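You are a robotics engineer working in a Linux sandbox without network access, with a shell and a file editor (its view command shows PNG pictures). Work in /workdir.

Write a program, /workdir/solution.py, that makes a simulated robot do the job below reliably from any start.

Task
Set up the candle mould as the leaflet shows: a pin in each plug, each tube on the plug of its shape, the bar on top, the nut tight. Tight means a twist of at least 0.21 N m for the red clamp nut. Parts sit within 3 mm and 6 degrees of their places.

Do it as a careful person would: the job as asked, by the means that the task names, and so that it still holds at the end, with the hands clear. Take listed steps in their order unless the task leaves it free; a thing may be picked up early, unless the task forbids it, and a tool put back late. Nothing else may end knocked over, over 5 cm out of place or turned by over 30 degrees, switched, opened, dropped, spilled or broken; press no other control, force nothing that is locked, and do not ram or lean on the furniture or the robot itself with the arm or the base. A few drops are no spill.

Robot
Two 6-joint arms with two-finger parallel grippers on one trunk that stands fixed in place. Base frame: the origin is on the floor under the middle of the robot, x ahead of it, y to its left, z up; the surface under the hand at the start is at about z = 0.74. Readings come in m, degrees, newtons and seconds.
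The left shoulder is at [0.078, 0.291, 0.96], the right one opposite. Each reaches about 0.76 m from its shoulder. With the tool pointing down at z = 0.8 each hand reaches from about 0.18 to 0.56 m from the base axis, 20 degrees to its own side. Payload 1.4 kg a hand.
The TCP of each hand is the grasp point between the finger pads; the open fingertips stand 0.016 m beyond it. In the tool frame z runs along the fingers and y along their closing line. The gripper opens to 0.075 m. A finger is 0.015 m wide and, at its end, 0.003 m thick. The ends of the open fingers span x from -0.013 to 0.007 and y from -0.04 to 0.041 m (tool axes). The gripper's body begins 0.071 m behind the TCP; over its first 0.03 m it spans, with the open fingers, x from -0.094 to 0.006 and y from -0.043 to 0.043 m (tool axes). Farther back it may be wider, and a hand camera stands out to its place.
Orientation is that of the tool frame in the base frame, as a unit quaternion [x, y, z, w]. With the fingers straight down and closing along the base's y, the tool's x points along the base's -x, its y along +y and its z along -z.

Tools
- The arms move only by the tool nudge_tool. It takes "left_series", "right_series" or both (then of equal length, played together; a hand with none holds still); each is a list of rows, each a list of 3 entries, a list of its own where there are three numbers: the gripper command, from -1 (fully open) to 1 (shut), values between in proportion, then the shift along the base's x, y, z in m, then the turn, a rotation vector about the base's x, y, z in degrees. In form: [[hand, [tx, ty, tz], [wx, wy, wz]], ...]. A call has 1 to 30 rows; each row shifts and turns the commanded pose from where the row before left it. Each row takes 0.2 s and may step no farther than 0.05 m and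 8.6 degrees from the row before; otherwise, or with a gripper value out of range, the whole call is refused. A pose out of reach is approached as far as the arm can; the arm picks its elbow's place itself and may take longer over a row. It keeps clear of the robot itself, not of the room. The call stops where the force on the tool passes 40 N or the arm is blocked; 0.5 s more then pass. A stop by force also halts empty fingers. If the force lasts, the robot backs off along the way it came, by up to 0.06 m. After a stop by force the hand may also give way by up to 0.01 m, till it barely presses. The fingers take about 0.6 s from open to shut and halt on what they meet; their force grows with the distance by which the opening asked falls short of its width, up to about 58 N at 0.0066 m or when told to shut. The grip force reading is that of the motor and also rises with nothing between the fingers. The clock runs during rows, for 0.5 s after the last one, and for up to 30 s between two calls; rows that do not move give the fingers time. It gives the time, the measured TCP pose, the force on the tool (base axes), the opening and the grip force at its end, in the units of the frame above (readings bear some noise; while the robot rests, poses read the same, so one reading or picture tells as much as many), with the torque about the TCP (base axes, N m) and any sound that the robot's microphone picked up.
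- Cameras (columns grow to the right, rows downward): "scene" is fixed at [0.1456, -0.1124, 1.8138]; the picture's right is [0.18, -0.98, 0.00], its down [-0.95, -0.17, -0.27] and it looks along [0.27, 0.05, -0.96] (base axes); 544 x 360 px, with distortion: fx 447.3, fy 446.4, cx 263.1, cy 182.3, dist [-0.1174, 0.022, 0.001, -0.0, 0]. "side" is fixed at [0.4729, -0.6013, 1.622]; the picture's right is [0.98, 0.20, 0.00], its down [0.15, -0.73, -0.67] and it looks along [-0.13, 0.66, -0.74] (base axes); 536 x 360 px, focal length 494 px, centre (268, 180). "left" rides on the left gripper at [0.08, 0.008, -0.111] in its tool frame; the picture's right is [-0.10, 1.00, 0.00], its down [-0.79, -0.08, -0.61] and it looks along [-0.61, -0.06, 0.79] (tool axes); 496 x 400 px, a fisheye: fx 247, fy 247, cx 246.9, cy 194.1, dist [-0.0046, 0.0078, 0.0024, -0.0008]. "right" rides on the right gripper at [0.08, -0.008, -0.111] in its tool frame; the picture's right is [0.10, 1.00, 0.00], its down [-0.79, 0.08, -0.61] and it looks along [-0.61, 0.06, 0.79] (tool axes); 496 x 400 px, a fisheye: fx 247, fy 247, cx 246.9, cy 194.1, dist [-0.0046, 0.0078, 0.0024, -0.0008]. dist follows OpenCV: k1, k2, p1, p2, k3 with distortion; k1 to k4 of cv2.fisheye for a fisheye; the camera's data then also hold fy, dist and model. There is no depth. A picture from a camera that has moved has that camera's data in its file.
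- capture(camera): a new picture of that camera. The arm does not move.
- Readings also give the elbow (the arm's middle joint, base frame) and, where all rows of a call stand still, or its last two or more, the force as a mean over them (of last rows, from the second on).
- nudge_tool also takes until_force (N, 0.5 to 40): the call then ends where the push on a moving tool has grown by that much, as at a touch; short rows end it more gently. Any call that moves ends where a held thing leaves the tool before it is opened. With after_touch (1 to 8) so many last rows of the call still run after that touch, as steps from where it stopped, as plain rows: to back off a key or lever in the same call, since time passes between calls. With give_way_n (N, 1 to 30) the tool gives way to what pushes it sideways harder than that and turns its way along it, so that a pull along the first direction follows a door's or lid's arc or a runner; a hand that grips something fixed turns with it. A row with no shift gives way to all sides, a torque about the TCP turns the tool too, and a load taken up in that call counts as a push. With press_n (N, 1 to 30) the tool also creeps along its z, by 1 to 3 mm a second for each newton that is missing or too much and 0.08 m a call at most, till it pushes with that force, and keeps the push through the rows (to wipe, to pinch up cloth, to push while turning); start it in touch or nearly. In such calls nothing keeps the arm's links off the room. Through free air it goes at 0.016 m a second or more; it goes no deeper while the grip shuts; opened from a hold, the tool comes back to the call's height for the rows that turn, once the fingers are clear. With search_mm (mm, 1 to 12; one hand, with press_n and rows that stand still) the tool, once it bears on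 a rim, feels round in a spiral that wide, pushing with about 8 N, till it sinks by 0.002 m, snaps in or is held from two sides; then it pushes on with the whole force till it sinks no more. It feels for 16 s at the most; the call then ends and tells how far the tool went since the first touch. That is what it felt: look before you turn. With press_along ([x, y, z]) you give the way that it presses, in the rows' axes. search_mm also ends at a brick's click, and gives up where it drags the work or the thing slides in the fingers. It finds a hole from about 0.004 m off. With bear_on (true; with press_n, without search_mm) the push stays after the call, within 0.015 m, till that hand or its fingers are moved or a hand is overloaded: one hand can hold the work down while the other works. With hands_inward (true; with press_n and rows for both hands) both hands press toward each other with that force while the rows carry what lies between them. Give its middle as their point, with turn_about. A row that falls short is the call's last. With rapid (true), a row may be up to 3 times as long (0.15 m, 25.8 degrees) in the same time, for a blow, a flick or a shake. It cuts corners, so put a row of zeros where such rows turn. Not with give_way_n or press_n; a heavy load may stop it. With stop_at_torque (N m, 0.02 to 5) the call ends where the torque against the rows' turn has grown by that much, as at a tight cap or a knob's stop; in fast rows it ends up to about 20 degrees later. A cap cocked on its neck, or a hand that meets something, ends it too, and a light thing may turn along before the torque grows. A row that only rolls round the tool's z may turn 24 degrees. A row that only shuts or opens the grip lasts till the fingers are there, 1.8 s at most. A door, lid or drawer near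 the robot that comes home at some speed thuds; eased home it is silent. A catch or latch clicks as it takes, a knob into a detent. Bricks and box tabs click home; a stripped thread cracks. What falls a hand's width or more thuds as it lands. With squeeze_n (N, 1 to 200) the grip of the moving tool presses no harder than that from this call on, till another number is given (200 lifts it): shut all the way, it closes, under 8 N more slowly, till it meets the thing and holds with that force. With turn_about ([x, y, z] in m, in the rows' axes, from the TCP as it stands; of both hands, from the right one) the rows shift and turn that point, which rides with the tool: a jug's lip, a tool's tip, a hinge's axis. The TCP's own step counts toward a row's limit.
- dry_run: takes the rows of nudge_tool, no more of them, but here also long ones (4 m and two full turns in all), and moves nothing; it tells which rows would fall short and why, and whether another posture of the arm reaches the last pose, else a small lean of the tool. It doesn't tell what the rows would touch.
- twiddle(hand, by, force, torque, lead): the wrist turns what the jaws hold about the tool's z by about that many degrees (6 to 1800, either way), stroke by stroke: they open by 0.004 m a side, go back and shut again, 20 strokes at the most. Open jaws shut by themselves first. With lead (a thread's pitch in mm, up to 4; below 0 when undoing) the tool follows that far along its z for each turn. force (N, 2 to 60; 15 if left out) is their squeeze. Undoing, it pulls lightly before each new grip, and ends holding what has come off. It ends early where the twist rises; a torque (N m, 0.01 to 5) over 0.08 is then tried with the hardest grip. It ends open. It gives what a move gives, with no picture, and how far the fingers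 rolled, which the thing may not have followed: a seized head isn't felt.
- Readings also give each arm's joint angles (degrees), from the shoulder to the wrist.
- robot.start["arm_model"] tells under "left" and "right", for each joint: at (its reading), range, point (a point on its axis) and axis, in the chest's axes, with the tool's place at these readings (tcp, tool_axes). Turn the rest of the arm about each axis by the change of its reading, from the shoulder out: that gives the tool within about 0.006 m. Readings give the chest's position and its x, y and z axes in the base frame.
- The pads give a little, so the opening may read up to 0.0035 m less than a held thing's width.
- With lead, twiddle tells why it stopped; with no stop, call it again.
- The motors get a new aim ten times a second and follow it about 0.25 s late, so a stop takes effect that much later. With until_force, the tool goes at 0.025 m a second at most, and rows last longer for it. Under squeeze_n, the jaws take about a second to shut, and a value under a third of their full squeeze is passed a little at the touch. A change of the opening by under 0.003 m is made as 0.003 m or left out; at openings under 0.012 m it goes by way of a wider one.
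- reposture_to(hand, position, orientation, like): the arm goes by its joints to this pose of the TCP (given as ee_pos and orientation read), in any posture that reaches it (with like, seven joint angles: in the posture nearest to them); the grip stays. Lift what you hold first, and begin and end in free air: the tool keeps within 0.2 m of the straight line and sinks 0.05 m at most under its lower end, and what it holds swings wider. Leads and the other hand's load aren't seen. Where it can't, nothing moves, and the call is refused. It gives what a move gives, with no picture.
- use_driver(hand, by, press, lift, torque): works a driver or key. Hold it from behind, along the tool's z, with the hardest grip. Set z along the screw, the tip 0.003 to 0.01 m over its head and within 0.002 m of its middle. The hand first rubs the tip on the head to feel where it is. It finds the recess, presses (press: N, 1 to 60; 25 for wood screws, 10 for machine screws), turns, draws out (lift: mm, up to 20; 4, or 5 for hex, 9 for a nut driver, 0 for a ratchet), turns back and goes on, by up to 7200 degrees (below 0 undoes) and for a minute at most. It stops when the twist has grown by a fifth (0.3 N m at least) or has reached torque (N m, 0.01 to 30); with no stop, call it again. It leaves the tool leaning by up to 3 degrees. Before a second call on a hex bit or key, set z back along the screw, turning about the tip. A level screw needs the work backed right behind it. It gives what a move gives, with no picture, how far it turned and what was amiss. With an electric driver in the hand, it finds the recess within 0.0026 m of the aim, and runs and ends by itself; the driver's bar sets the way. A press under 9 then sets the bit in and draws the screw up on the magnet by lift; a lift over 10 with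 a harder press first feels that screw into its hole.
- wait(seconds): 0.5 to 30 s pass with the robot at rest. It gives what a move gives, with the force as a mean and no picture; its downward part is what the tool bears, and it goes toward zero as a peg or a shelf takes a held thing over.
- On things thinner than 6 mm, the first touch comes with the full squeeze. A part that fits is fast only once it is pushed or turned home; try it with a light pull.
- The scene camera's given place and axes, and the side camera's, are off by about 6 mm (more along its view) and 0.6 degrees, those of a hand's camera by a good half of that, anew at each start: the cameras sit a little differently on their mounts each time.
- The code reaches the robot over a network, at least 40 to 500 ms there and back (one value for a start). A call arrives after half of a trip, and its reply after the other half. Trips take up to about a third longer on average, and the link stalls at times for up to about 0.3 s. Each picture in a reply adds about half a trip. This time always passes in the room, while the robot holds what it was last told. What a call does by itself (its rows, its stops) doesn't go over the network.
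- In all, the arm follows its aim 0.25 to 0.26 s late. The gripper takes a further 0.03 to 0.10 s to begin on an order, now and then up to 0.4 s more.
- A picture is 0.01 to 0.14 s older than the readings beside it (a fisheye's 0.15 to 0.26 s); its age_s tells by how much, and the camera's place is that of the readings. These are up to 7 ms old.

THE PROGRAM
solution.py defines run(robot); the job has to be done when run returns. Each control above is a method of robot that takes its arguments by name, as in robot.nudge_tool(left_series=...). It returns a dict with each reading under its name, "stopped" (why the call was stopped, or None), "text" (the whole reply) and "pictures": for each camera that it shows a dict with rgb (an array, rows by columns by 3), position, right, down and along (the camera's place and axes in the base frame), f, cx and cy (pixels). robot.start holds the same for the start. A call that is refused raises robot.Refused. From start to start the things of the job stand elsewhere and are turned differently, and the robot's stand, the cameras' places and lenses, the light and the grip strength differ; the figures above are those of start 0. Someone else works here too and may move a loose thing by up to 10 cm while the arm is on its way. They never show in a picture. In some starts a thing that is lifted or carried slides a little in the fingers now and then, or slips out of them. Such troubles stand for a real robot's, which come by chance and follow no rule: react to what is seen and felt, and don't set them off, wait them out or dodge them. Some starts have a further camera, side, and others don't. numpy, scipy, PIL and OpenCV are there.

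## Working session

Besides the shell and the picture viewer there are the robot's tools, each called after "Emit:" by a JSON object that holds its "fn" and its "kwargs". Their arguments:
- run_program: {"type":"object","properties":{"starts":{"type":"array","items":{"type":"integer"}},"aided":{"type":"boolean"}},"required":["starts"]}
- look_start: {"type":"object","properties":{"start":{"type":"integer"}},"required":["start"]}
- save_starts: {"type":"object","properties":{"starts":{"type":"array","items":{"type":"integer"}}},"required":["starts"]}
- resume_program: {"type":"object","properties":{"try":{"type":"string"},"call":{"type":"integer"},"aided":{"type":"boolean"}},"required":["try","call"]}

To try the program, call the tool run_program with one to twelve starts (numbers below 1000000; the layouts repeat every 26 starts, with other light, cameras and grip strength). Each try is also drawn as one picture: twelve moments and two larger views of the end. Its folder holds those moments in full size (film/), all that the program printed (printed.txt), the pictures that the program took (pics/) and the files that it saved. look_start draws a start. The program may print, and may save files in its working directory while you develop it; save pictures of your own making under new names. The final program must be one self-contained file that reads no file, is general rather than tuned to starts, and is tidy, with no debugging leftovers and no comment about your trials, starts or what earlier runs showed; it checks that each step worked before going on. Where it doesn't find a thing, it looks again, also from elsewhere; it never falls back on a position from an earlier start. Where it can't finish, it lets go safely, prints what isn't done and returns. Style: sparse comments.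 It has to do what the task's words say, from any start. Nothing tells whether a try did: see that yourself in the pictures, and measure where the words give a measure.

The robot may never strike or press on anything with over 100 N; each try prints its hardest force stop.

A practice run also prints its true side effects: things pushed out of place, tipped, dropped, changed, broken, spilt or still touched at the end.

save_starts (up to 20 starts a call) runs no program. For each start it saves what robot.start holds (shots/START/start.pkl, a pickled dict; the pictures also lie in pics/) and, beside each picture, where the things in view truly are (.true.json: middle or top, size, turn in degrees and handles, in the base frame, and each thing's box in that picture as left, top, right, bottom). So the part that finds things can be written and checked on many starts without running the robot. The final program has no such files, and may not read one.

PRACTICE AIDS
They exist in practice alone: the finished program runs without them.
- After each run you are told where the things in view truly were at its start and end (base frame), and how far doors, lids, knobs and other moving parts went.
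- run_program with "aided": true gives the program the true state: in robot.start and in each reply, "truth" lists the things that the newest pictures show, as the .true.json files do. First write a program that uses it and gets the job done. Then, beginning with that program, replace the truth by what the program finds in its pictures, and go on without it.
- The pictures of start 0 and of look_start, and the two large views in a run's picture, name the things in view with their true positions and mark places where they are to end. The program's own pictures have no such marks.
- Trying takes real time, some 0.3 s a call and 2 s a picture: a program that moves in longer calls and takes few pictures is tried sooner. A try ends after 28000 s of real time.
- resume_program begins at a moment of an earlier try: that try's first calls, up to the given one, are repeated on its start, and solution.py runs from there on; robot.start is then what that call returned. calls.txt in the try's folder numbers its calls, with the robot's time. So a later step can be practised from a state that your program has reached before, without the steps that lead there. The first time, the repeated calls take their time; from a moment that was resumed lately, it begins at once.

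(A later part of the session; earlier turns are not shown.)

```bash
cd /workdir/dev; cat p1.py p2.py
```

```text
"""Sets up the candle mould: pins, tubes, bar, nut.

The scene camera gives a map of the kit. Each hand calibrates its arm and camera on the
mould base, then fits known part outlines in its own pictures to pick and place the parts.
Poses are 4x4 matrices in the base frame; lengths are in metres, angles in radians.
"""
import copy

import cv2
import numpy as np
from scipy.optimize import least_squares
from scipy.spatial.transform import Rotation

TABLE = 0.74
UP = np.array([0.0, 0.0, 1.0])
rad = np.radians
norm = np.linalg.norm


class Trouble(Exception):
    """A step did not work out."""


# ---------------------------------------------------------------- geometry

def rot(axis, angle):
    angle = np.asarray(angle, float)
    R = np.zeros(angle.shape + (3, 3))
    i, j = (axis + 1) % 3, (axis + 2) % 3
    R[..., axis, axis] = 1
    R[..., i, i] = R[..., j, j] = np.cos(angle)
    R[..., j, i] = np.sin(angle)
    R[..., i, j] = -np.sin(angle)
    return R


def expm(w):
    w = np.array(w, float)
    return Rotation.from_rotvec(w.reshape(-1, 3)).as_matrix().reshape(w.shape + (3,))


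def logm(R):
    return Rotation.from_matrix(R.reshape(-1, 3, 3)).as_rotvec().reshape(R.shape[:-1])


def pose(p=(0, 0, 0), R=np.eye(3)):
    p = np.asarray(p, float)
    T = np.zeros(np.broadcast_shapes(p.shape[:-1], R.shape[:-2]) + (4, 4))
    T[..., :3, :3], T[..., :3, 3], T[..., 3, 3] = R, p, 1
    return T


def inv(T):
    R = T[..., :3, :3].swapaxes(-1, -2)
    return pose(-(R @ T[..., :3, 3:])[..., 0], R)


def apply(T, P):
    P = np.asarray(P, float)
    if P.ndim == 1:
        return T[..., :3, :3] @ P + T[..., :3, 3]
    return P @ T[..., :3, :3].swapaxes(-1, -2) + T[..., None, :3, 3]


def shifted(T, d):
    return pose(d) @ T


def nudged(T, d):
    """T shifted by d[:3] and turned about its own origin by d[3:], in world axes."""
    return pose(T[..., :3, 3] + d[..., :3], expm(d[..., 3:]) @ T[..., :3, :3])


def offset(A, B):
    turn = logm(A[..., :3, :3] @ B[..., :3, :3].swapaxes(-1, -2))
    return np.concatenate([A[..., :3, 3] - B[..., :3, 3], turn], -1)


def flat(x, y, yaw=0.0, z=TABLE):
    return pose(np.stack(np.broadcast_arrays(x, y, z), -1), rot(2, yaw))


def yaw_of(T):
    return np.arctan2(T[..., 1, 0], T[..., 0, 0])


def lean_of(T):
    return np.arccos(np.clip(T[..., 2, 2], -1, 1))


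def unit(v):
    return v / (norm(v, axis=-1, keepdims=True) + 1e-12)


def ramp(x, low, high):
    return np.clip((x - low) / (high - low), 0, 1)


def spread(mm, degrees, axes=np.eye(3)):
    """Pose covariance from standard deviations along the given axes."""
    sigma = np.r_[np.ones(3) * mm * 1e-3, rad(np.ones(3) * degrees)]
    A = np.kron(np.eye(2), axes)
    return A @ np.diag(sigma ** 2) @ A.T


def hinged(cov, arm):
    """A covariance about the point at arm from a frame's origin, restated for that origin."""
    lever = np.eye(6)
    lever[:3, 3:] = np.cross(arm, np.eye(3)).T
    return lever @ cov @ lever.T


def levelled(T):
    return flat(T[0, 3], T[1, 3], yaw_of(T))


def turned_about(point, R):
    return pose(point) @ pose(R=R) @ pose(-np.asarray(point))


def tool_axes(azimuth, tilt):
    """Fingers down, leaning by tilt toward azimuth, with the closing line level."""
    return rot(2, azimuth) @ rot(1, np.pi - np.asarray(tilt))


# ---------------------------------------------------------------- cameras

def sample(image, uv):
    uv = np.asarray(uv, np.float32)
    grid = uv.reshape(len(uv), -1, 2)
    values = cv2.remap(image, grid, None, cv2.INTER_LINEAR, borderMode=cv2.BORDER_REPLICATE)
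    return values.reshape(uv.shape[:-1] + image.shape[2:])


class View:
    """One picture with its lens, its pose and a map of what blocks its sight."""

    def __init__(self, picture, gains=1.0):
        self.image = (np.asarray(picture['rgb']) * gains).astype(np.float32)
        axes = np.array([picture['right'], picture['down'], picture['along']], float).T
        self.T = pose(picture['position'], Rotation.from_matrix(axes).as_matrix())
        self.focal = np.array([picture['f'], picture.get('fy', picture['f'])], float)
        self.centre = np.array([picture['cx'], picture['cy']], float)
        self.fisheye = picture.get('model') == 'fisheye'
        self.dist = np.array(picture.get('dist', np.zeros(5)), float)
        self.size = np.array(self.image.shape[1::-1])
        self.blocked = np.zeros(self.image.shape[:2], np.float32)

    @property
    def eye(self):
        return self.T[:3, 3]

    def project(self, P):
        X, k = (P - self.eye) @ self.T[:3, :3], self.dist
        if self.fisheye:
            r = np.hypot(X[..., 0], X[..., 1]) + 1e-12
            t = np.arctan2(r, X[..., 2])
            u = np.minimum(t * t, 2.5)
            xy = X[..., :2] * (t * (1 + u * (k[0] + u * (k[1] + u * (k[2] + u * k[3])))) / r)[..., None]
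        else:
            x, y = np.moveaxis(X[..., :2] / np.maximum(X[..., 2:], 1e-3), -1, 0)
            u = np.minimum(x * x + y * y, 1.5)
            g = 1 + u * (k[0] + u * (k[1] + u * k[4]))
            xy = np.stack([x * g + 2 * k[2] * x * y + k[3] * (u + 2 * x * x),
                           y * g + 2 * k[3] * x * y + k[2] * (u + 2 * y * y)], -1)
        return xy * self.focal + self.centre

    def without(self, shells, margin=2):
        """A copy in which the convex hulls of these point sets block the sight."""
        view = copy.copy(self)
        view.blocked = self.blocked.copy()
        for P in shells:
            if ((P - self.eye) @ self.T[:3, 2]).min() > 0:
                corners = cv2.convexHull(np.clip(self.project(P), -3000, 3000).round().astype(np.int32))
                cv2.fillConvexPoly(view.blocked, corners, 1)
                cv2.polylines(view.blocked, [corners], True, 1, 2 * margin)
        return view

    def shows(self, uv):
        inside = ((uv > 2) & (uv < self.size - 3)).all(-1)
        if self.fisheye:
            inside &= norm(uv - self.centre, axis=-1) < 1.1 * self.focal[0]
        return inside & (sample(self.blocked, uv) < 0.5)

    def plan(self, z, middle, half, step):
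        """The picture laid onto the level plane at z: colours, validity and the grid."""
        ticks = np.arange(-half, half, step)
        grid = np.stack(np.broadcast_arrays(middle[0] + ticks[:, None], middle[1] + ticks, z), -1)
        uv = self.project(grid)
        pixels = step * self.focal[0] / norm(np.r_[middle[:2], z] - self.eye)
        image = cv2.GaussianBlur(self.image, (0, 0), max(0.3, 0.35 * pixels))
        return sample(image, uv), self.shows(uv), grid


# ---------------------------------------------------------------- what the parts look like

RED = np.array([1.0, -0.6, -0.4])
BRIGHT = np.full(3, 1 / 3)
GREY_ON_MAT = np.array([-1.0, 2.0, -1.0])
ANY = np.zeros(3)


def brightness(c):
    return np.log(c.mean(-1) + 8)


def excess(c, more, less):
    return (c[..., more] - c[..., less]) / (c[..., more] + c[..., less] + 12)


def redness(c):
    return ramp(excess(c, 0, 1), 0.12, 0.22) * ramp(np.abs(excess(c, 1, 2) - 0.02), 0.24, 0.15)


def blueness(c):
    return ramp(excess(c, 2, 0), 0.12, 0.28)


def greenness(c):
    return ramp(np.minimum(excess(c, 1, 0), excess(c, 1, 2) + 0.06), 0.03, 0.13)


def amberness(c):
    return ramp(excess(c, 1, 2), 0.08, 0.25) * ramp(excess(c, 0, 1), -0.02, 0.04)


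def greyness(c):
    return ramp(np.ptp(c, axis=-1) / (c.mean(-1) + 20), 0.36, 0.2)


def warmth(c):
    return excess(c, 1, 2)


def brownness(c):
    return ramp(excess(c, 0, 1), 0.02, 0.05) * ramp(np.abs(warmth(c) - 0.075), 0.1, 0.05)


class Outline:
    """A convex outline: its corners, and points on its sides with their outward normals."""

    def __init__(self, corners, spacing=0.004):
        self.corners = np.array(corners, float)
        points, normals = [], []
        for a, b in zip(self.corners, np.roll(self.corners, -1, 0)):
            n = max(1, int(round(norm(b - a) / spacing)) - 1)
            points += [a + (b - a) * (k + 1) / (n + 1) for k in range(n)]
            normals += [unit((b - a)[::-1] * [1, -1])] * n
        self.points, self.normals = np.array(points), np.array(normals)


def ellipse(a, b=None, n=32):
    t = np.arange(n) * 2 * np.pi / n
    return Outline(np.c_[a * np.cos(t), (b or a) * np.sin(t)] / np.cos(np.pi / n), 1)


def polygon(n, apothem):
    t = (np.arange(n) + 0.5) * 2 * np.pi / n
    return Outline(np.c_[np.cos(t), np.sin(t)] * apothem / np.cos(np.pi / n))


def rectangle(a, b, spacing=0.006):
    return Outline([(a, b), (-a, b), (-a, -b), (a, -b)], spacing)


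def edges(points, along, outward, colour, contrast=20.0, weight=1.0):
    """Rows of point, tangent, outward direction, colour step, usual contrast and weight."""
    rows = np.zeros((len(points), 14))
    rows[:, :3], rows[:, 3:6], rows[:, 6:9] = points, along, outward
    rows[:, 9:12], rows[:, 12], rows[:, 13] = colour, contrast, weight
    return rows


def loop(outline, z, colour, at=(0, 0), **kind):
    N = np.c_[outline.normals, np.zeros(len(outline.normals))]
    return edges(np.c_[outline.points + at, np.full(len(N), z)], np.cross(UP, N), N, colour, **kind)


def facing(outline, eye, at=(0, 0)):
    return ((eye[:2] - outline.points - at) * outline.normals).sum(1)


def flanks(outline, low, high, eye, colour, **kind):
    """The silhouette of a prism's walls, without the end that faces the eye."""
    rows = []
    near = facing(outline, eye) > 0.03 * norm(eye)
    for z, sign in ((low, -1), (high, 1)):
        if sign * (eye[2] - z) < 0:
            rows.append(loop(outline, z, colour, **kind)[near])
            rows[-1][:, 6:9] = sign * UP
    if near.any():
        across = unit(np.array([-eye[1], eye[0]]))
        sight = outline.corners - eye[:2]
        bearing = sight @ across / norm(sight, axis=1)
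        z = np.linspace(low, high, int((high - low) / 0.005) + 3)[1:-1]
        for k, sign in ((bearing.argmax(), 1), (bearing.argmin(), -1)):
            points = np.c_[np.tile(outline.corners[k], (len(z), 1)), z]
            rows.append(edges(points, UP, np.r_[sign * across, 0], colour, **kind))
    return rows


def end_toward(eye, height):
    return [z for z, sign in ((0, -1), (height, 1)) if sign * (eye[2] - z) > 0.1 * norm(eye)]


class Part:
    """A rigid thing whose frame lies in the middle of its foot, z up.

    Its solids are rows of middle (3), half size (3) and the radius of the upright edges. It looks
    alike turns times in a full turn (0: always). It belongs at place in the mould's frame, and
    is brought down to it from rise above; from entry above on, it has to fit to within leeway.
    """
    turns = 1
    sides = np.arange(0, 360, 15)
    best_tilt, sweep, squeeze, weight, in_block = 15, 0, 30, 0.0, False
    rise, entry, leeway, peek = 0.046, 0.016, 0.002, 0.0

    def __init__(self, name, half, height, radius=0.0):
        self.name, self.half, self.height, self.level = name, np.array(half), height, height
        self.solids = np.array([[0, 0, height / 2, *half, height / 2, radius]])
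        self.T = self.place = self.seat = None
        self.lost = True

    @property
    def middle(self):
        return apply(self.T, UP * self.height / 2)

    def at(self, T):
        twin = copy.copy(self)
        twin.T = T
        return twin

    def width(self, side):
        return 2 * self.half[1]

    def play(self):
        """The covariance of its pose when it sits in its place."""
        return spread(1, (0.5, 0.5, 2))

    def pinches(self, tilt):
        """Where to grip, as a height on the part, the point of the tool that goes there, and a cost."""
        return [(0.0015 + 0.006 * np.cos(tilt) + 0.006 * abs(np.sin(tilt)), (-0.001, 0, 0.01), 0)]

    def balls(self):
        r = self.half.min() if self.height > 0.02 else self.height
        x, z = (np.linspace(a, b, int((b - a) / max(r, 0.006)) + 2) for a, b in (
            (r - self.half[0], self.half[0] - r), (r / 2, max(r / 2, self.height - r / 2))))
        return np.array([(a, 0, b, r) for a in np.unique(x) for b in np.unique(z)])

    def distance(self, P):
        """How far points lie outside the part."""
        P, nearest = apply(inv(self.T), P), np.inf
        for s in self.solids:
            d = np.abs(P - s[:3]) - s[3:6] + (s[6], s[6], 0)
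            side = np.hypot(np.maximum(d[..., 0], 0), np.maximum(d[..., 1], 0)) - s[6]
            nearest = np.minimum(nearest, np.hypot(np.maximum(side, 0), np.maximum(d[..., 2], 0))
                                 + np.minimum(np.maximum(side, d[..., 2]), 0))
        return nearest

    def shell(self):
        """Points round each solid, for its shadow in a picture."""
        t = np.arange(16) * np.pi / 8 + 0.01
        ring = np.c_[np.cos(t), np.sin(t)]
        for s in self.solids:
            xy = s[:2] + np.sign(ring) * (s[3:5] - s[6]) + ring * s[6]
            yield apply(self.T, np.vstack([np.c_[xy, np.full(16, s[2] + k * s[5])] for k in (-1, 1)]))


class Base(Part):
    sure = 0.6
    PLATE, PLUG_TOP, POST_TOP, HOLE_DEPTH = 0.0198, 0.0358, 0.112, 0.016
    SEATS = (0.1, 0.044, -0.044, -0.1)
    PLUGS = (ellipse(0.019), polygon(4, 0.0171), ellipse(0.0142, 0.0225), polygon(6, 0.0175))
    RIM, HOLE, POST = rectangle(0.1343, 0.0398, 0.008), ellipse(0.0035, n=10), ellipse(0.0035, n=16)

    def __init__(self):
        super().__init__('base', (0.135, 0.04), self.PLATE)
        plugs = [[x, 0, 0.028, 0.02, 0.021, 0.008, 0.012] for x in self.SEATS]
        self.solids = np.vstack([self.solids, plugs, [0, 0, 0.056, 0.004, 0.004, 0.056, 0.004]])
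        self.covered, self.post_foot = [False] * 4, self.PLATE
        self.level = self.PLUG_TOP

    def edges(self, eye):
        near = facing(self.RIM, eye)
        rows = [loop(self.RIM, self.PLATE, GREY_ON_MAT, contrast=14, weight=0.4)[near < 0],
                loop(self.RIM, self.PLATE, BRIGHT, contrast=14, weight=0.4)[near > 0.02],
                loop(self.RIM, 0.0038, -BRIGHT, contrast=14, weight=0.3)[near > 0.06]]
        for x, plug, covered in zip(self.SEATS, self.PLUGS, self.covered):
            if not covered:
                slope = facing(plug, eye, (x, 0)) / (eye[2] - self.PLUG_TOP)
                side = loop(plug, np.nan, RED, (x, 0), contrast=25)
                side[:, 2] = np.where(slope > 0, self.PLATE, self.PLUG_TOP + np.where(slope > -0.85, -0.0017, 0.0003))
                side[:, :3] -= 0.00165 * side[:, 6:9] * (slope <= -0.85)[:, None]
                rows += [side, loop(self.HOLE, self.PLUG_TOP, (-0.7, -0.2, -0.1), (x, 0), weight=0.6)]
        return np.vstack(rows + flanks(self.POST, self.post_foot, self.POST_TOP - 0.005, eye, ANY, weight=0.5)[-2:])

    def gains(self, view):
        """The colour gains that make the grey plate look grey."""
        spots = [(x, y, self.PLATE) for x in (-0.125, -0.072, -0.015, 0.015, 0.072, 0.125) for y in (-0.033, 0.033)]
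        uv = view.project(apply(self.T, spots))
        colours = sample(view.image, uv[view.shows(uv)] if view.shows(uv).any() else uv) + 1
        return np.clip(np.median(colours.mean(1, keepdims=True) / colours, 0), 0.85, 1.18)
< truncated lines 403-421 >
...e of its plug."""
        return norm(apply(inv(self.place) @ self.seat, UP * self.height)[:2])

    def play(self):
        return hinged(spread(0.3, (2, 2, 0.1)), UP * 0.009)

    def pinches(self, tilt):
        if self.seat is not None:
            return [(0.083, (-0.001, 0, 0.01), 0)]
        return [(0.055, (-0.002, 0, 0.005), 0), (0.07, (-0.002, 0, 0.005), 0.5)]

    def edges(self, eye):
        rows = flanks(self.SIDE, self.sunk + 0.002, self.height - 0.002, eye, ANY, contrast=16)[-2:]
        across = unit(np.cross(UP, eye))
        for z, out in ((0.0006, -UP), (self.height - 0.0006, UP))[self.sunk > 0:]:
            rows.append(edges([z * UP], across, out, ANY, contrast=12, weight=2))
            rows += [edges([z * UP - 0.0015 * out + 0.0013 * k * across], 0.4 * k * across - out, k * across + out, ANY, 14)
                     for k in (-1, 1)]
        return np.vstack(rows)


class Tube(Part):
    weight, rise = 1.15, 0.105
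    WALL = 0.0032

    def __init__(self, name, shape, half, radius, turns, sides, tint, sure):
        super().__init__(name + ' tube', half, 0.07, radius)
        self.outer, self.inner, self.turns, self.tint = shape(0), shape(self.WALL), turns, tint
        self.sides, self.sure = np.arange(90, 450, sides), sure

    def width(self, side):
        return np.ptp(self.outer.corners @ (-np.sin(side), np.cos(side)))

    def pinches(self, tilt):
        deep, shallow = (-0.002, 0, 0.005), (-0.003, 0, 0.011)
        return [(0.045, deep, 0), (0.052, deep, 0.2), (0.06, deep, 0.8), (0.059, shallow, 2), (0.063, shallow, 4)]

    def edges(self, eye):
        rows = flanks(self.outer, 0, self.height, eye, ANY, contrast=16, weight=0.7)
        for z in end_toward(eye, self.height):
            near = facing(self.outer, eye) > 0
            rows += [loop(self.inner, z, -BRIGHT), loop(self.outer, z, BRIGHT)[near],
                     loop(self.outer, z, ANY, weight=0.7)[~near]]
        return np.vstack(rows)

    def likeness(self, plan):
        P, N = self.outer.points[::2], self.outer.normals[::2]
        rim = P - N * self.WALL / 2
        ridge = (0.75 * plan.step(brightness, rim, P - 0.007 * N, 0.3)
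                 + 0.25 * plan.step(brightness, rim, P + 0.004 * N, 0.15))
        return ridge * (0.2 + 0.8 * plan.mean(self.tint, np.vstack([rim, rim, P - 0.005 * N])))


class Bar(Part):
    turns, sides, best_tilt, squeeze, weight, sure = 2, np.array([0, 180]), -5, 200, 1.45, 0.66
    entry, leeway, peek = 0.022, 0.001, 0.023
    FACE = rectangle(0.128, 0.009)
    HOLES = [(x, ellipse(0.0031 if x else 0.0043, n=10)) for x in Base.SEATS + (0,)]

    def __init__(self):
        super().__init__('bar', (0.128, 0.009), 0.01)

    def edges(self, eye):
        z = self.height if eye[2] > 0 else 0
        return np.vstack([loop(self.FACE, z, BRIGHT, weight=0.7)]
                         + [loop(hole, z, -BRIGHT, (x, 0)) for x, hole in self.HOLES])

    def likeness(self, plan):
        xs = np.array([-0.12, -0.085, -0.06, -0.022, 0.022, 0.06, 0.085, 0.12])
        face = np.array([(x, y) for x in xs for y in (-0.005, 0.005)])
        holes = np.array([(x, 0) for x, _ in self.HOLES])
        return (plan.step(brightness, face, face * (1, 2.8), 0.25) * plan.mean(greyness, face[::2])
                * (0.4 + 0.6 * plan.step(brightness, holes + (0.009, 0), holes, 0.2)))


class Nut(Part):
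    turns, best_tilt, sweep, weight, sure = 0, 10, 6, 0.4, 0.66
    rise, entry, leeway = 0.04, 0.012, 0.001
    PITCH, THREAD_START = 0.00125, 0.0075
    SIDE, BORE, BOSS = ellipse(0.0155, n=28), ellipse(0.004, n=10), 0.004

    def __init__(self):
        super().__init__('nut', (0.016, 0.016), 0.015, 0.016)

    def pinches(self, tilt):
        above = 0.0025 if self.seat is None else 0.0045
        return [(above + 0.006 * np.cos(tilt) + 0.006 * abs(np.sin(tilt)), (-0.001, 0, 0.01), 0)]

    def edges(self, eye):
        rows = flanks(self.SIDE, self.BOSS, self.height, eye, RED, contrast=25)
        for z in end_toward(eye, self.height):
            near = facing(self.SIDE, eye) > 0
            rows += [loop(self.SIDE, z, RED, contrast=25)[~near],
                     loop(self.SIDE, z, (0.8, 0.1, 0.1), weight=0.5)[near], loop(self.BORE, z, (-1, 0, 0))]
        return np.vstack(rows)

    def likeness(self, plan):
        N = self.SIDE.normals[::2]
        return (plan.mean(redness, 0.011 * N) * ramp(plan.mean(redness, 0.022 * N), 0.95, 0.45)
                * (0.2 + 0.8 * plan.step(brightness, 0.009 * N[::2], 0 * N[::2], 0.3)))


class Crown:
    """What shows of the mould from close above: the rims of its tubes, the post and the bar."""
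    name = 'crown'

    def __init__(self, parts):
        self.tubes = [part for part in parts if isinstance(part, Tube) and part.seat is not None]
        self.bar = next((part for part in parts if isinstance(part, Bar) and part.seat is not None), None)

    def edges(self, eye):
        foot = Base.PLATE + (0.08 if self.bar else 0.07)
        rows = flanks(Base.POST, foot, Base.POST_TOP - 0.001, eye, ANY, weight=2)[-2:]
        for part in self.tubes + [self.bar] * bool(self.bar):
            own = part.edges(apply(inv(part.seat), eye))
            own = own[own[:, 2] > part.height - 1e-4]
            own[:, :3], own[:, 13] = apply(part.seat, own[:, :3]), 0.3 * own[:, 13]
            own[:, 3:9] = (own[:, 3:9].reshape(-1, 3) @ part.seat[:3, :3].T).reshape(-1, 6)
            rows.append(own)
        return np.vstack(rows)


class Block(Part):
    turns, sure = 2, 0.62
    FACE = rectangle(0.075, 0.025)
    HOLES, HOLE_FLOOR = (-0.054, -0.018, 0.018, 0.054), 0.008

    def __init__(self):
        super().__init__('pin block', (0.075, 0.025), 0.026)

    def edges(self, eye):
        near = facing(self.FACE, eye) > 0
        return np.vstack(flanks(self.FACE, 0, self.height, eye, -BRIGHT, weight=0.6)
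                         + [loop(self.FACE, self.height, BRIGHT)[near],
                            loop(self.FACE, self.height, ANY, contrast=14)[~near]])

    def likeness(self, plan):
        P, N = self.FACE.points[::2], self.FACE.normals[::2]
        inner, outer, ends = P - 0.004 * N, P + 0.005 * N, np.abs(N[:, 0]) > 0.5
        return (np.minimum(*(plan.differ(warmth, inner[k], outer[k], 0.07) for k in (ends, ~ends)))
                * plan.mean(brownness, inner))


class Leaflet(Part):
    """A sheet that leans back; its frame lies in the middle of its lower edge, y to the front."""
    LEAN, LENGTH = rad(29), 0.297

    def __init__(self):
        super().__init__('leaflet', (0.21, 0.003), self.LENGTH)
        self.solids[0, [1, 4]] = -0.04, 0.043

    def edges(self, eye):
        x, z = np.linspace(-0.2, 0.2, 30), np.linspace(0.01, 0.29, 15)
        rows = [edges(np.c_[x, 0 * x, 0 * x + h], (1, 0, 0), k * UP, BRIGHT, weight=w)
                for h, k, w in ((0, -1, 1), (self.LENGTH, 1, 0.5))]
        return np.vstack(rows + [edges(np.c_[0 * z + 0.21 * k, 0 * z, z], UP, (k, 0, 0), (0, 0.3, 0.7))
                                 for k in (-1, 1)])


def make_tubes():
    return [Tube('round', lambda d: ellipse(0.0231 - d), (0.023, 0.023), 0.023, 0, 15, greyness, 0.62),
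            Tube('square', lambda d: polygon(4, 0.021 - d), (0.021, 0.021), 0, 4, 90, blueness, 0.47),
            Tube('oval', lambda d: ellipse(0.0182 - d, 0.0265 - d), (0.018, 0.0265), 0.018, 2, 90, amberness, 0.45),
            Tube('hexagonal', lambda d: polygon(6, 0.0214 - d), (0.0215, 0.0245), 0.019, 6, 60, greenness, 0.47)]


# ---------------------------------------------------------------- finding parts in pictures

class Plan:
    """Scores a pattern of points at every place of a plan view, for one yaw at a time."""

    def __init__(self, view, z, middle, half, size):
        self.cell, self.pad = 0.0016, int(size / 0.0016) + 2
        self.colours, valid, grid = view.plan(z, middle, half + self.pad * self.cell, self.cell)
        self.valid, self.layers, self.turn = valid.astype(np.float32), {}, np.eye(2)
        self.grid = self.at(grid, (0, 0))

    def at(self, layer, point):
        i, j = self.pad + np.round(self.turn @ point / self.cell).astype(int)
        n = len(layer) - 2 * self.pad
        return layer[i:i + n, j:j + n]

    def layer(self, feature):
        if feature not in self.layers:
            self.layers[feature] = feature(self.colours).astype(np.float32)
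        return self.layers[feature]

    def average(self, value, *points):
        total = count = 0
        for group in zip(*points):
            seen = self.at(self.valid, group[0]) * self.at(self.valid, group[-1])
            total, count = total + seen * value(*group), count + seen
        return total / np.maximum(count, 0.7 * len(points[0]))

    def mean(self, feature, points):
        return self.average(lambda p: self.at(self.layer(feature), p), points)

    def step(self, feature, high, low, full):
        F = self.layer(feature)
        return self.average(lambda a, b: np.clip((self.at(F, a) - self.at(F, b)) / full, 0, 1), high, low)

    def differ(self, feature, first, second, full):
        F = self.layer(feature)
        return self.average(lambda a, b: np.minimum(np.abs(self.at(F, a) - self.at(F, b)) / full, 1), first, second)


def detect(view, part, middle, half, allowed=None, count=4):
    """The likeliest upright poses of a part on the table, as (score, pose), best first."""
    size = norm(part.half)
    plan = Plan(view, TABLE + part.level, middle, half, size + 0.012)
    span = 2 * np.pi / part.turns if part.turns else 1e-3
    best = np.zeros(plan.grid.shape[:2], np.float32)
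    yaws = best.copy()
    for yaw in np.arange(0, span, 0.005 / size):
        plan.turn = rot(2, yaw)[:2, :2]
        score = part.likeness(plan)
        yaws[score > best], best = yaw, np.maximum(best, score)
    if allowed is not None:
        best *= allowed(plan.grid)
    best = cv2.GaussianBlur(best, (0, 0), 0.6) * 0.3 + best * 0.7
    found = []
    for _ in range(count):
        k = np.unravel_index(best.argmax(), best.shape)
        found.append((float(best[k]), flat(*plan.grid[k][:2], yaws[k])))
        best[norm(plan.grid - plan.grid[k], axis=-1) < 0.025] = 0
    return found


def edge_geometry(view, rows, T):
    P = apply(T, rows[:, :3])
    uv = view.project(P)
    along, outward = (view.project(P + 1e-4 * rows[:, k:k + 3] @ T[:3, :3].T) - uv for k in (3, 6))
    normal = unit(along[:, ::-1] * (1, -1))
    return P, uv, normal * np.sign((outward * normal).sum(1))[:, None]


def edge_strength(step, colour):
    """How strongly colour steps (..., rows, 3) agree with what each row expects."""
    return np.where(colour.any(-1), (step * colour).sum(-1), norm(step, axis=-1) / 1.7)


def match_edges(view, rows, uv, normal, reach):
    """The nearest strong edge along each normal: its distance in pixels and a weight."""
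    s = np.arange(-reach - 1.5, reach + 1.51, 0.5)
    tangent = normal[:, ::-1] * (1, -1)
    line = uv + s[:, None, None] * normal
    colours = sum(sample(view.image, line + k * tangent) for k in (-1, 0, 1)) / 3
    e, s = edge_strength(colours[:-2] - colours[2:], rows[:, 9:12]), s[1:-1]
    peaks = np.where((e[1:-1] >= e[:-2]) & (e[1:-1] >= e[2:]), e[1:-1], 0)
    peaks = np.sqrt(np.maximum(peaks, 0)) * np.exp(-0.5 * (s[1:-1, None] / reach) ** 2)
    k, i = peaks.argmax(0) + 1, np.arange(len(uv))
    a, b, c = e[k - 1, i], e[k, i], e[k + 1, i]
    distance = s[k] + 0.5 * np.clip(0.5 * (a - c) / np.minimum(a - 2 * b + c, -1e-6), -1, 1)
    return distance, ramp(b / rows[:, 12], 0.2, 1) * (peaks.max(0) > 0)


def visible_edges(view, part, T):
    rows = part.edges(apply(inv(T), view.eye))
    return rows[view.shows(view.project(apply(T, rows[:, :3])))]


class Fit:
    """A pose refined on a part's edges under a Gaussian prior, and how well it agrees."""

    def __init__(self, view, part, prior, cov, start=None, reaches=(4, 3, 2, 1.5, 1.5)):
        T, firmness = prior if start is None else start, np.linalg.inv(cov)
        self.T, self.cov, self.quality, self.support, self.merit = T, cov, 0.0, 0.0, -np.inf
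        for reach in reaches:
            rows = visible_edges(view, part, T)
            if len(rows) < 8:
                return
            P, uv, normal = edge_geometry(view, rows, T)
            distance, strength = match_edges(view, rows, uv, normal, reach)
            moved = view.project(apply(nudged(T, 1e-6 * np.eye(6)), rows[:, :3]))
            J = ((moved - uv) * normal).sum(-1).T / 1e-6
            d, drift = np.zeros(6), offset(T, prior)
            for _ in range(4):
                agree = strength / (1 + ((distance - J @ d) / max(0.9, reach / 1.6)) ** 2) ** 2
                w = agree * rows[:, 13] / 0.6 ** 2
                info = J.T @ (J * w[:, None])
                d = np.linalg.solve(info + firmness, J.T @ (w * distance) - firmness @ drift)
            T = nudged(T, d)
        self.T, self.cov = T, np.linalg.inv(info + firmness)
        self.support = agree @ rows[:, 13]
        self.quality = self.support / rows[:, 13].sum()
        self.merit = self.support - 0.45 * rows[:, 13].sum() - 0.1 * (drift + d) @ firmness @ (drift + d)


def search(view, part, prior, cov, tries=3000, keep=4):
    """Like Fit, but first scans the prior's whole spread for the part's outline."""
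    rows = part.edges(apply(inv(prior), view.eye))
    rows = rows[::len(rows) // 120 + 1]
    _, uv, normal = edge_geometry(view, rows, prior)
    random, root = np.random.default_rng(0), np.linalg.cholesky(cov)
    sweep = view.project(apply(nudged(prior, root.T), rows[:, :3])) - uv
    blur = np.clip(norm(sweep, axis=(0, 2)).mean() / 5, 1, 5)
    z, jitter = 1.3 * random.standard_normal((tries, 6)), 0.4
    z[0] = 0
    for width in np.geomspace(blur, 1, 4):
        image = cv2.GaussianBlur(view.image, (0, 0), 0.7 * width)
        uv = view.project(apply(nudged(prior, z @ root.T), rows[:, :3]))
        step = sample(image, uv - width * normal) - sample(image, uv + width * normal)
        agree = np.clip(edge_strength(step, rows[:, 9:12]) / (2.5 * rows[:, 12]), 0, 1)
        score = np.where(view.shows(uv), agree, 0.2) @ rows[:, 13] / rows[:, 13].sum()
        elite = z[np.argsort(0.002 * (z * z).sum(1) - score)[:tries // 40]]
        z = np.vstack([elite, np.repeat(elite, 15, 0) + jitter * random.standard_normal((15 * len(elite), 6))])
        jitter *= 0.5
    starts = [prior] + list(nudged(prior, elite[:3 * keep:3] @ root.T))
    return max((Fit(view, part, prior, cov, T) for T in starts), key=lambda fit: fit.support)


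def scan(view, part, prior, cov, rises):
    """A search at the prior, or higher up by one of the rises where that fits clearly better."""
    usual = search(view, part, prior, cov, 600, 2)
    other = max((search(view, part, shifted(prior, UP * rise), cov, 300, 1) for rise in rises),
                key=lambda fit: fit.merit, default=usual)
    return other if other.merit > usual.merit + 1 + 0.04 * usual.support else usual
```

```bash
cd /workdir/dev; sed -n 205,235p p2.py; cat p3.py
```

```text
    def gains(self, view):
        """The colour gains that make the grey plate look grey."""
        spots = [(x, y, self.PLATE) for x in (-0.125, -0.072, -0.015, 0.015, 0.072, 0.125) for y in (-0.033, 0.033)]
        uv = view.project(apply(self.T, spots))
        colours = sample(view.image, uv[view.shows(uv)] if view.shows(uv).any() else uv) + 1
        return np.clip(np.median(colours.mean(1, keepdims=True) / colours, 0), 0.85, 1.18)

    def likeness(self, plan):
        inner = np.vstack([plug.points[::3] - 0.005 * plug.normals[::3] + (x, 0)
                           for x, plug in zip(self.SEATS, self.PLUGS)])
        between = [(x, y) for x in (-0.072, 0, 0.072) for y in (-0.03, 0.03)]
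        return plan.mean(redness, inner) * (1 - plan.mean(redness, between))


class Pin(Part):
    turns, best_tilt, squeeze, weight, sure = 0, 25, 200, 0.15, 0.3
    SIDE = ellipse(0.002, n=12)

    def __init__(self):
        super().__init__('pin', (0.002, 0.002), 0.09, 0.002)
        self.sunk, self.in_block = 0.0, True

    @property
    def askew(self):
        """How far its top stands off the middle of its plug."""
        return norm(apply(inv(self.place) @ self.seat, UP * self.height)[:2])

    def play(self):
        return hinged(spread(0.3, (2, 2, 0.1)), UP * 0.009)

    def pinches(self, tilt):


# ---------------------------------------------------------------- arms

class Chain:
    """Closed-form kinematics of one arm, in joint angles that are alike for both arms."""
    JOINTS = [0, 1, 3, 4, 5, 6]

    def __init__(self, start, side):
        model, chest = start['arm_model'][side], np.array(start['chest position'])
        mirror = np.sign(model['axis'][0][2])
        self.side = side
        self.sign, self.zero = np.array([mirror, 1, 1, 1, mirror, mirror]), rad([0, 0, 0, 0, 90, 0])
        self.limits = np.sort((rad(model['range'])[self.JOINTS].T - self.zero).T * self.sign[:, None])
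        q, P = self.canonical(model['at']), np.array(model['point'])[self.JOINTS] + chest
        self.root = np.r_[P[0, :2], P[1, 2]]
        forearm, wrist = rot(2, -q[0]) @ (P[3] - P[2]), rot(2, q[0]) @ rot(1, q[1:4].sum())
        self.bend = q[1] + q[2] - np.arctan2(forearm[0], forearm[2])
        self.links = norm(P[1] - self.root), norm(P[2] - P[1]), norm(forearm), (P[4] - P[3]) @ wrist[:, 2]
        self.tip = ((model['tcp'] + chest - P[3] - self.links[3] * wrist[:, 2])
                    @ wrist @ rot(0, q[4]) @ rot(2, q[5]))

    def canonical(self, degrees):
        return (rad(degrees)[self.JOINTS] - self.zero) * self.sign

    def frames(self, q):
        """The places of shoulder, elbow and the two wrist joints, and the tool's pose."""
        yaw, pitch = rot(2, q[..., 0]), np.cumsum(q[..., 1:4], -1) - (0, self.bend, 0)
        points = [self.root + self.links[0] * yaw[..., 0]]
        for k in range(3):
            R = yaw @ rot(1, pitch[..., k])
            points.append(points[-1] + self.links[k + 1] * R[..., 2])
        R = R @ rot(0, q[..., 4]) @ rot(2, q[..., 5])
        return points, pose(points[-1] + R @ self.tip, R)

    def fk(self, q):
        return self.frames(q)[1]

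    def jacobian(self, q):
        return offset(self.fk(q + 1e-6 * np.eye(6)), self.fk(q)).T / 1e-6

    def ik(self, T):
        offset_, upper, fore, wrist = self.links
        w = apply(T, -self.tip) - self.root
        yaw = np.arctan2(w[..., 1], w[..., 0])
        L = rot(2, -yaw) @ T[..., :3, :3]
        pitch = np.arctan2(L[..., 0, 2], L[..., 2, 2]) % (2 * np.pi)
        r = np.hypot(w[..., 0], w[..., 1]) - offset_ - wrist * np.sin(pitch)
        z = w[..., 2] - wrist * np.cos(pitch)
        fold = np.arccos(np.clip((r * r + z * z - upper ** 2 - fore ** 2) / (2 * upper * fore), -1, 1))
        lift = np.arctan2(r, z) - np.arctan2(fore * np.sin(fold), upper + fore * np.cos(fold))
        return np.stack([yaw, lift, fold + self.bend, pitch - lift - fold - self.bend,
                         -np.arcsin(np.clip(L[..., 1, 2], -1, 1)), np.arctan2(L[..., 1, 0], L[..., 1, 1])], -1)

    def margin(self, q):
        """Degrees to the nearest joint limit or to a stretched elbow."""
        limits = np.minimum(q - self.limits[:, 0], self.limits[:, 1] - q).min(-1)
        return np.degrees(np.minimum(limits, (q[..., 2] - self.bend - rad(8)) / 3))

    def weight(self, q):
        """The rough torque of the arm's own weight on each joint."""
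        P, T = self.frames(q)
        centres = [(a + b) / 2 for a, b in zip(P, P[1:])] + [P[3] + T[..., :3, :3] @ (0.005, 0, 0.07)]
        yaw = rot(2, q[..., 0])
        axes = [yaw[..., 1]] * 3 + [(yaw @ rot(1, q[..., 1:4].sum(-1)))[..., 0]]
        torque = np.zeros(q.shape)
        for j, axis in enumerate(axes):
            lever = sum(force * (c - P[j]) for force, c in zip((11.8, 9.8, 5.9, 9.8)[j:], centres[j:]))
            torque[..., j + 1] = lever[..., 0] * axis[..., 1] - lever[..., 1] * axis[..., 0]
        return torque

    def read(self, reply):
        """Joint angles from a reply, sharpened by its finer tool pose."""
        q = self.canonical(reply[self.side + '_joint angles'])
        T = pose(reply[self.side + '_ee_pos'], Rotation.from_quat(reply[self.side + '_orientation']).as_matrix())
        weights = np.repeat([4.0, 0.75], 3)
        J = self.jacobian(q) * weights[:, None]
        return q + np.linalg.solve(J.T @ J + np.eye(6), J.T @ (weights * offset(T, self.fk(q))))


class Fingers:
    """The gripper's shape in the tool frame."""
    OPEN, FACE, TIP = 0.075, 0.0057, 0.016
    DEPTHS = np.array([-0.071, -0.052, -0.042, -0.03, -0.015, -0.005, 0.005, 0.015])
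    THICKNESS = np.array([0.0221, 0.0221, 0.0187, 0.0134, 0.0072, 0.0057, 0.0037, 0.0016])
    BACK = np.array([-0.075, -0.065, -0.056, -0.0448, -0.031, -0.022, -0.0138, -0.0036])

    def __init__(self, gap):
        self.gap = gap

    def edges(self, eye):
        rows, z = [], np.linspace(-0.05, 0.013, 24)
        for k in (-1, 1):
            outer = np.c_[0 * z + self.FACE, k * (self.gap / 2 + np.interp(z, self.DEPTHS, self.THICKNESS)), z]
            inner = np.c_[np.interp(z, self.DEPTHS, self.BACK),
                          k * (self.gap / 2 + np.interp(z, (-0.03, -0.01, 0.005), (0.002, 0.0005, 0.0001))), z][8:]
            rows += [edges(P, unit(np.gradient(P, axis=0)), (0, side, 0), -BRIGHT, contrast=14)
                     for P, side in ((outer, k), (inner, -k))]
            rows.append(edges([(0.0034, k * (self.gap / 2 + 0.001), 0.0159)], (0, 1, 0), UP, -BRIGHT, 14, 3))
        return np.vstack(rows)

    def shell(self):
        for k in (-1, 1):
            rings = [[(self.FACE, k * (self.gap / 2 + t), z), (self.FACE, k * self.gap / 2, z), (x, k * self.gap / 2, z)]
                     for z, t, x in zip(self.DEPTHS, self.THICKNESS, self.BACK)]
            yield from (np.array(a + b) for a, b in zip(rings, rings[1:]))
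        yield np.array([(x, y, z) for x in (0.006, -0.094) for y in (-0.062, 0, 0.062) for z in (-0.067, -0.13)])

    def balls(self):
        """Spheres that cover fingers, body and camera, as rows of middle and radius."""
        rows = []
        for z in (0.0142, 0.01, 0.005, -0.001, -0.008, -0.016, -0.026, -0.038, -0.052):
            r, back = max(np.interp(z, self.DEPTHS, self.THICKNESS) / 2, 0.0015), np.interp(z, self.DEPTHS, self.BACK)
            count = int((self.FACE - back) / (r + 0.003)) + 1
            rows += [(x, k * (self.gap / 2 + r), z, r) for k in (-1, 1)
                     for x in np.linspace(back + r / 2, self.FACE + 0.001 - r, max(count, 2))]
        wide = max(0.028, self.gap / 2 + 0.004)
        rows += [(x, y, -0.085, 0.02) for x in (-0.01, -0.044, -0.078) for y in np.linspace(-wide, wide, 4)]
        rows += [(-0.044, 0, -0.12, 0.042), (0.015, 0, -0.115, 0.015), (0.045, 0, -0.12, 0.015), (0.085, 0, -0.118, 0.027)]
        return np.array(rows)


class Lead:
    """How far a command has to lead the joints, for their friction and for the weight in the hand.

    A Kalman filter learns a scale for each joint's friction, and that weight.
    """
    STIFFNESS = np.array([80, 80, 80, 10, 10, 10])
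    IDLE, PER_TORQUE = rad([0.25, 0.34, 0.05, 0.18, 0.36, 0.34]), rad([0, 0.042, 0.08, 0.46, 0.45, 0])

    def __init__(self, chain):
        self.chain, self.state, self.cov = chain, np.r_[np.ones(6), 0.0], np.diag([0.12 ** 2] * 6 + [0])

    def carry(self, weight):
        self.cov[6], self.cov[:, 6] = 0, 0
        self.state[6], self.cov[6, 6] = weight, 0.25 ** 2 * (weight > 0)

    def terms(self, q, heading):
        band = self.IDLE + self.PER_TORQUE * np.abs(self.chain.weight(q))
        return np.c_[np.diag(heading * band), self.chain.jacobian(q)[2] / self.STIFFNESS]

    def at(self, q, heading):
        return self.terms(q, heading) @ self.state

    def learn(self, q, heading, seen):
        H, back = self.terms(q, heading), np.linalg.inv(self.chain.jacobian(q))
        self.cov += np.diag([0.015 ** 2] * 6 + [0])
        S = H @ self.cov @ H.T + back @ spread(0.7, 0.13) @ back.T + rad(0.06) ** 2 * np.eye(6)
        miss = seen - H @ self.state
        gain = self.cov @ H.T @ np.linalg.inv(S) / max(1, miss @ np.linalg.solve(S, miss) / 10)
        self.state, self.cov = self.state + gain @ miss, self.cov - gain @ H @ self.cov


class Hand:
    """One arm with its camera. It corrects for joint friction and for errors in the joint readings."""
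    PLAY = rad([0.17, 0.05, 0.04, 0.03, 0.05, 0.04])
    # Error terms: joint offsets, sag under load, the tool's seat and the shoulder's seat.
    USUAL = np.r_[np.zeros(6), rad([0, 0.02, 0.05, 0.25, 0.8, 0]), 0.0015, 0, 0.0015, np.zeros(9)]
    DOUBT = np.r_[rad([0.5, 1.2, 1.8, 2, 1.5, 2.8, 0, 0.05, 0.1, 0.25, 0.3, 0]), [0.0015] * 3, rad([0.3] * 3),
                  0.007, 0.007, 0.001, rad([0, 0, 0.6])]

    def __init__(self, robot, side):
        self.robot, self.side, self.chain = robot, side, Chain(robot.start, side)
        self.reply, self.q = robot.start, self.chain.read(robot.start)
        self.aim, self.grip = self.chain.fk(self.q), -1.0
        self.lead, self.slack = Lead(self.chain), np.zeros(6)
        self.mount = inv(self.aim) @ View(robot.start['pictures'][side]).T
        self.errors, self.gains = self.USUAL, 1.0
        self.calibrated, self.load, self.hold = False, None, None

    @property
    def gap(self):
        return self.reply[self.side + '_finger_gap']

    @property
    def twist(self):
        return self.reply[self.side + '_wrist_torque'][2]

    @property
    def links(self):
        return self.q - self.PLAY * self.slack

    @property
    def T(self):
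        return self.tool(self.links)

    def tool(self, q, errors=None):
        e = self.errors if errors is None else errors
        T = self.chain.fk(q + e[:6] + e[6:12] * self.chain.weight(q))
        return nudged(np.eye(4), e[18:]) @ T @ nudged(np.eye(4), e[12:18])

    def joints(self, T):
        e = self.errors
        q = self.chain.ik(inv(nudged(np.eye(4), e[18:])) @ T @ inv(nudged(np.eye(4), e[12:18]))) - e[:6]
        return q - e[6:12] * self.chain.weight(q - e[6:12] * self.chain.weight(q))

    def balls(self, q, gap):
        """The middles and radii of spheres round gripper, forearm and load, at joint positions q."""
        rows, P = Fingers(gap).balls(), self.chain.frames(q)[0]
        if self.load is not None:
            cover = self.load.balls()
            rows = np.vstack([rows, np.c_[apply(self.hold, cover[:, :3]), cover[:, 3]]])
        arm = np.stack([P[1] + t * (P[2] - P[1]) for t in (0, 0.25, 0.5, 0.75, 1)] + [P[3]], -2)
        return np.concatenate([arm, apply(self.tool(q), rows[:, :3])], -2), np.r_[[0.045] * 6, rows[:, 3]]

    def shell(self):
        P, T = self.chain.frames(self.q)
        star = 0.06 * np.vstack([np.eye(3), -np.eye(3)])
        return ([np.vstack([a + star, b + star]) for a, b in zip(P, P[1:])]
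                + [apply(T, points) for points in Fingers(self.gap).shell()]
                + [np.vstack([P[3], apply(T, self.mount[:3, 3]) + star / 2])])

    def row_to(self, aim):
        step = offset(aim, self.aim)
        shift, turn = step[:3].round(4), np.degrees(step[3:]).round(2)
        self.aim = nudged(self.aim, np.r_[shift, rad(turn)])
        return [self.grip, shift.tolist(), turn.tolist()]

    def send(self, aims, **options):
        """Plays commanded poses, split into rows that the robot accepts."""
        poses, last = [], self.aim
        for aim in aims:
            step = offset(aim, last)
            n = int(max(norm(step[:3]) / 0.045, norm(step[3:]) / rad(8))) + 1
            poses += [nudged(last, step * (k + 1) / n) for k in range(n)]
            last = aim
        for k in range(0, len(poses), 30):
            rows = [self.row_to(T) for T in poses[k:k + 30]]
            self.take(self.robot.nudge_tool(**{self.side + '_series': rows}, **options))
            if self.reply['stopped'] or 'out of reach' in self.reply['text']:
                self.aim = self.chain.fk(self.q)
                return False
        return True

    def take(self, reply):
        q = self.chain.read(reply)
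        self.slack = np.clip(self.slack + (q - self.q) / (2 * self.PLAY), -1, 1)
        self.reply, self.q = reply, q

    def follow(self, path, free=True, **options):
        """Runs through joint positions, each led by as much as friction will hold the joints back."""
        last, slack, still = self.links, self.slack, rad(0.05)
        travel = np.array(path) - last
        first = travel[(np.abs(travel) > still).argmax(0), range(6)]
        heading = np.where(np.where(np.abs(first) > still, first, slack) < 0, -1, 1)
        aims = list(np.linspace(self.chain.ik(self.aim), self.q + self.lead.at(last, heading), 4)[1:3])
        for q in path:
            heading = np.where((last - q) * heading > still, -heading, heading)
            ahead = np.maximum((q - last) * heading, 0) * heading
            last, slack = last + ahead, np.clip(slack + ahead / self.PLAY, -1, 1)
            aims.append(q + self.PLAY * slack + self.lead.at(q, heading))
        aims = np.clip(aims, self.chain.limits[:, 0] + rad(0.3), self.chain.limits[:, 1] - rad(0.3))
        done = self.send(self.chain.fk(np.vstack([aims, aims[-1:]])), **options)
        if done and free and np.abs(travel).max() > rad(2):
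            self.lead.learn(self.q, heading, self.chain.ik(self.aim) - self.q)
        return done

    def pushing(self, T, point, force):
        """The joint aims with which a point of the tool, held at T, exerts this force."""
        q = self.joints(T)
        wrench = np.r_[force, np.cross(T[:3, :3] @ point, force)]
        return q + wrench @ self.chain.jacobian(q) / Lead.STIFFNESS

    def line(self, T, step=0.012, **options):
        """A straight move that slows down at its end."""
        d = offset(T, self.T)
        n = int(max(norm(d[:3]), 0.2 * norm(d[3:])) / step) + 1
        t = np.r_[np.arange(1, n) / n, 1 - 0.4 / n, 1 - 0.12 / n, 1][:, None]
        return self.follow(self.joints(nudged(self.T, d * t)), **options)

    def settle(self, T, tolerance, point=np.zeros(3), step=0.012):
        """Moves straight to T, and corrects till a point of the tool is near its place there."""
        for _ in range(4):
            if norm((apply(self.T, point) - apply(T, point)) * (1, 1, 0.6)) < tolerance:
                break
            self.line(T, step)

    def set_gap(self, gap, **options):
        self.grip = float(np.clip(1 - 2 * gap / Fingers.OPEN, -1, 1))
        self.send([self.aim] * 2, **options)

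    def carry(self, part):
        self.load = part
        self.lead.carry(part.weight if part else 0.0)

    def look(self):
        view = View(self.robot.capture(camera=self.side)['pictures'][self.side], self.gains)
        view.T = self.T @ self.mount
        return view.without(apply(self.T, P) for P in Fingers(self.gap).shell())

    def find_fingers(self, views):
        """Corrects the camera's seat on the gripper by where it sees the open fingers."""
        view = copy.copy(views[0])
        view.T, view.blocked = self.mount, 0 * view.blocked
        view.image = np.mean([np.sqrt(64 * v.image) for v in views], 0)
        fit = Fit(view, Fingers(Fingers.OPEN), np.eye(4), hinged(spread(2.7, 0.25), view.eye),
                  reaches=(12, 10, 8, 6, 4, 3, 2, 2))
        if fit.quality > 0.4:
            self.mount = inv(fit.T) @ self.mount

    def calibrate(self, sightings, base):
        """Fits the error terms to sightings of the base: joints, the camera pose assumed, the fit."""
        Q, cameras, fits = zip(*sightings)
        Q, cameras, seen = np.array(Q), np.array(cameras), np.array([fit.T for fit in fits])
        sharpness = np.linalg.inv(np.linalg.cholesky([2 * fit.cov + spread(0.4, 0.08) for fit in fits]))

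        def residuals(x):
            expected = cameras @ inv(self.tool(Q, self.USUAL + x * self.DOUBT) @ self.mount) @ base
            r = (sharpness @ offset(expected, seen)[..., None]).ravel()
            return np.r_[r / (1 + r * r / 9) ** 0.25, x]

        result = least_squares(residuals, np.zeros(len(self.USUAL)))
        self.errors = self.USUAL + result.x * self.DOUBT
        return norm(result.fun[:6 * len(Q)].reshape(-1, 6), axis=1)
```

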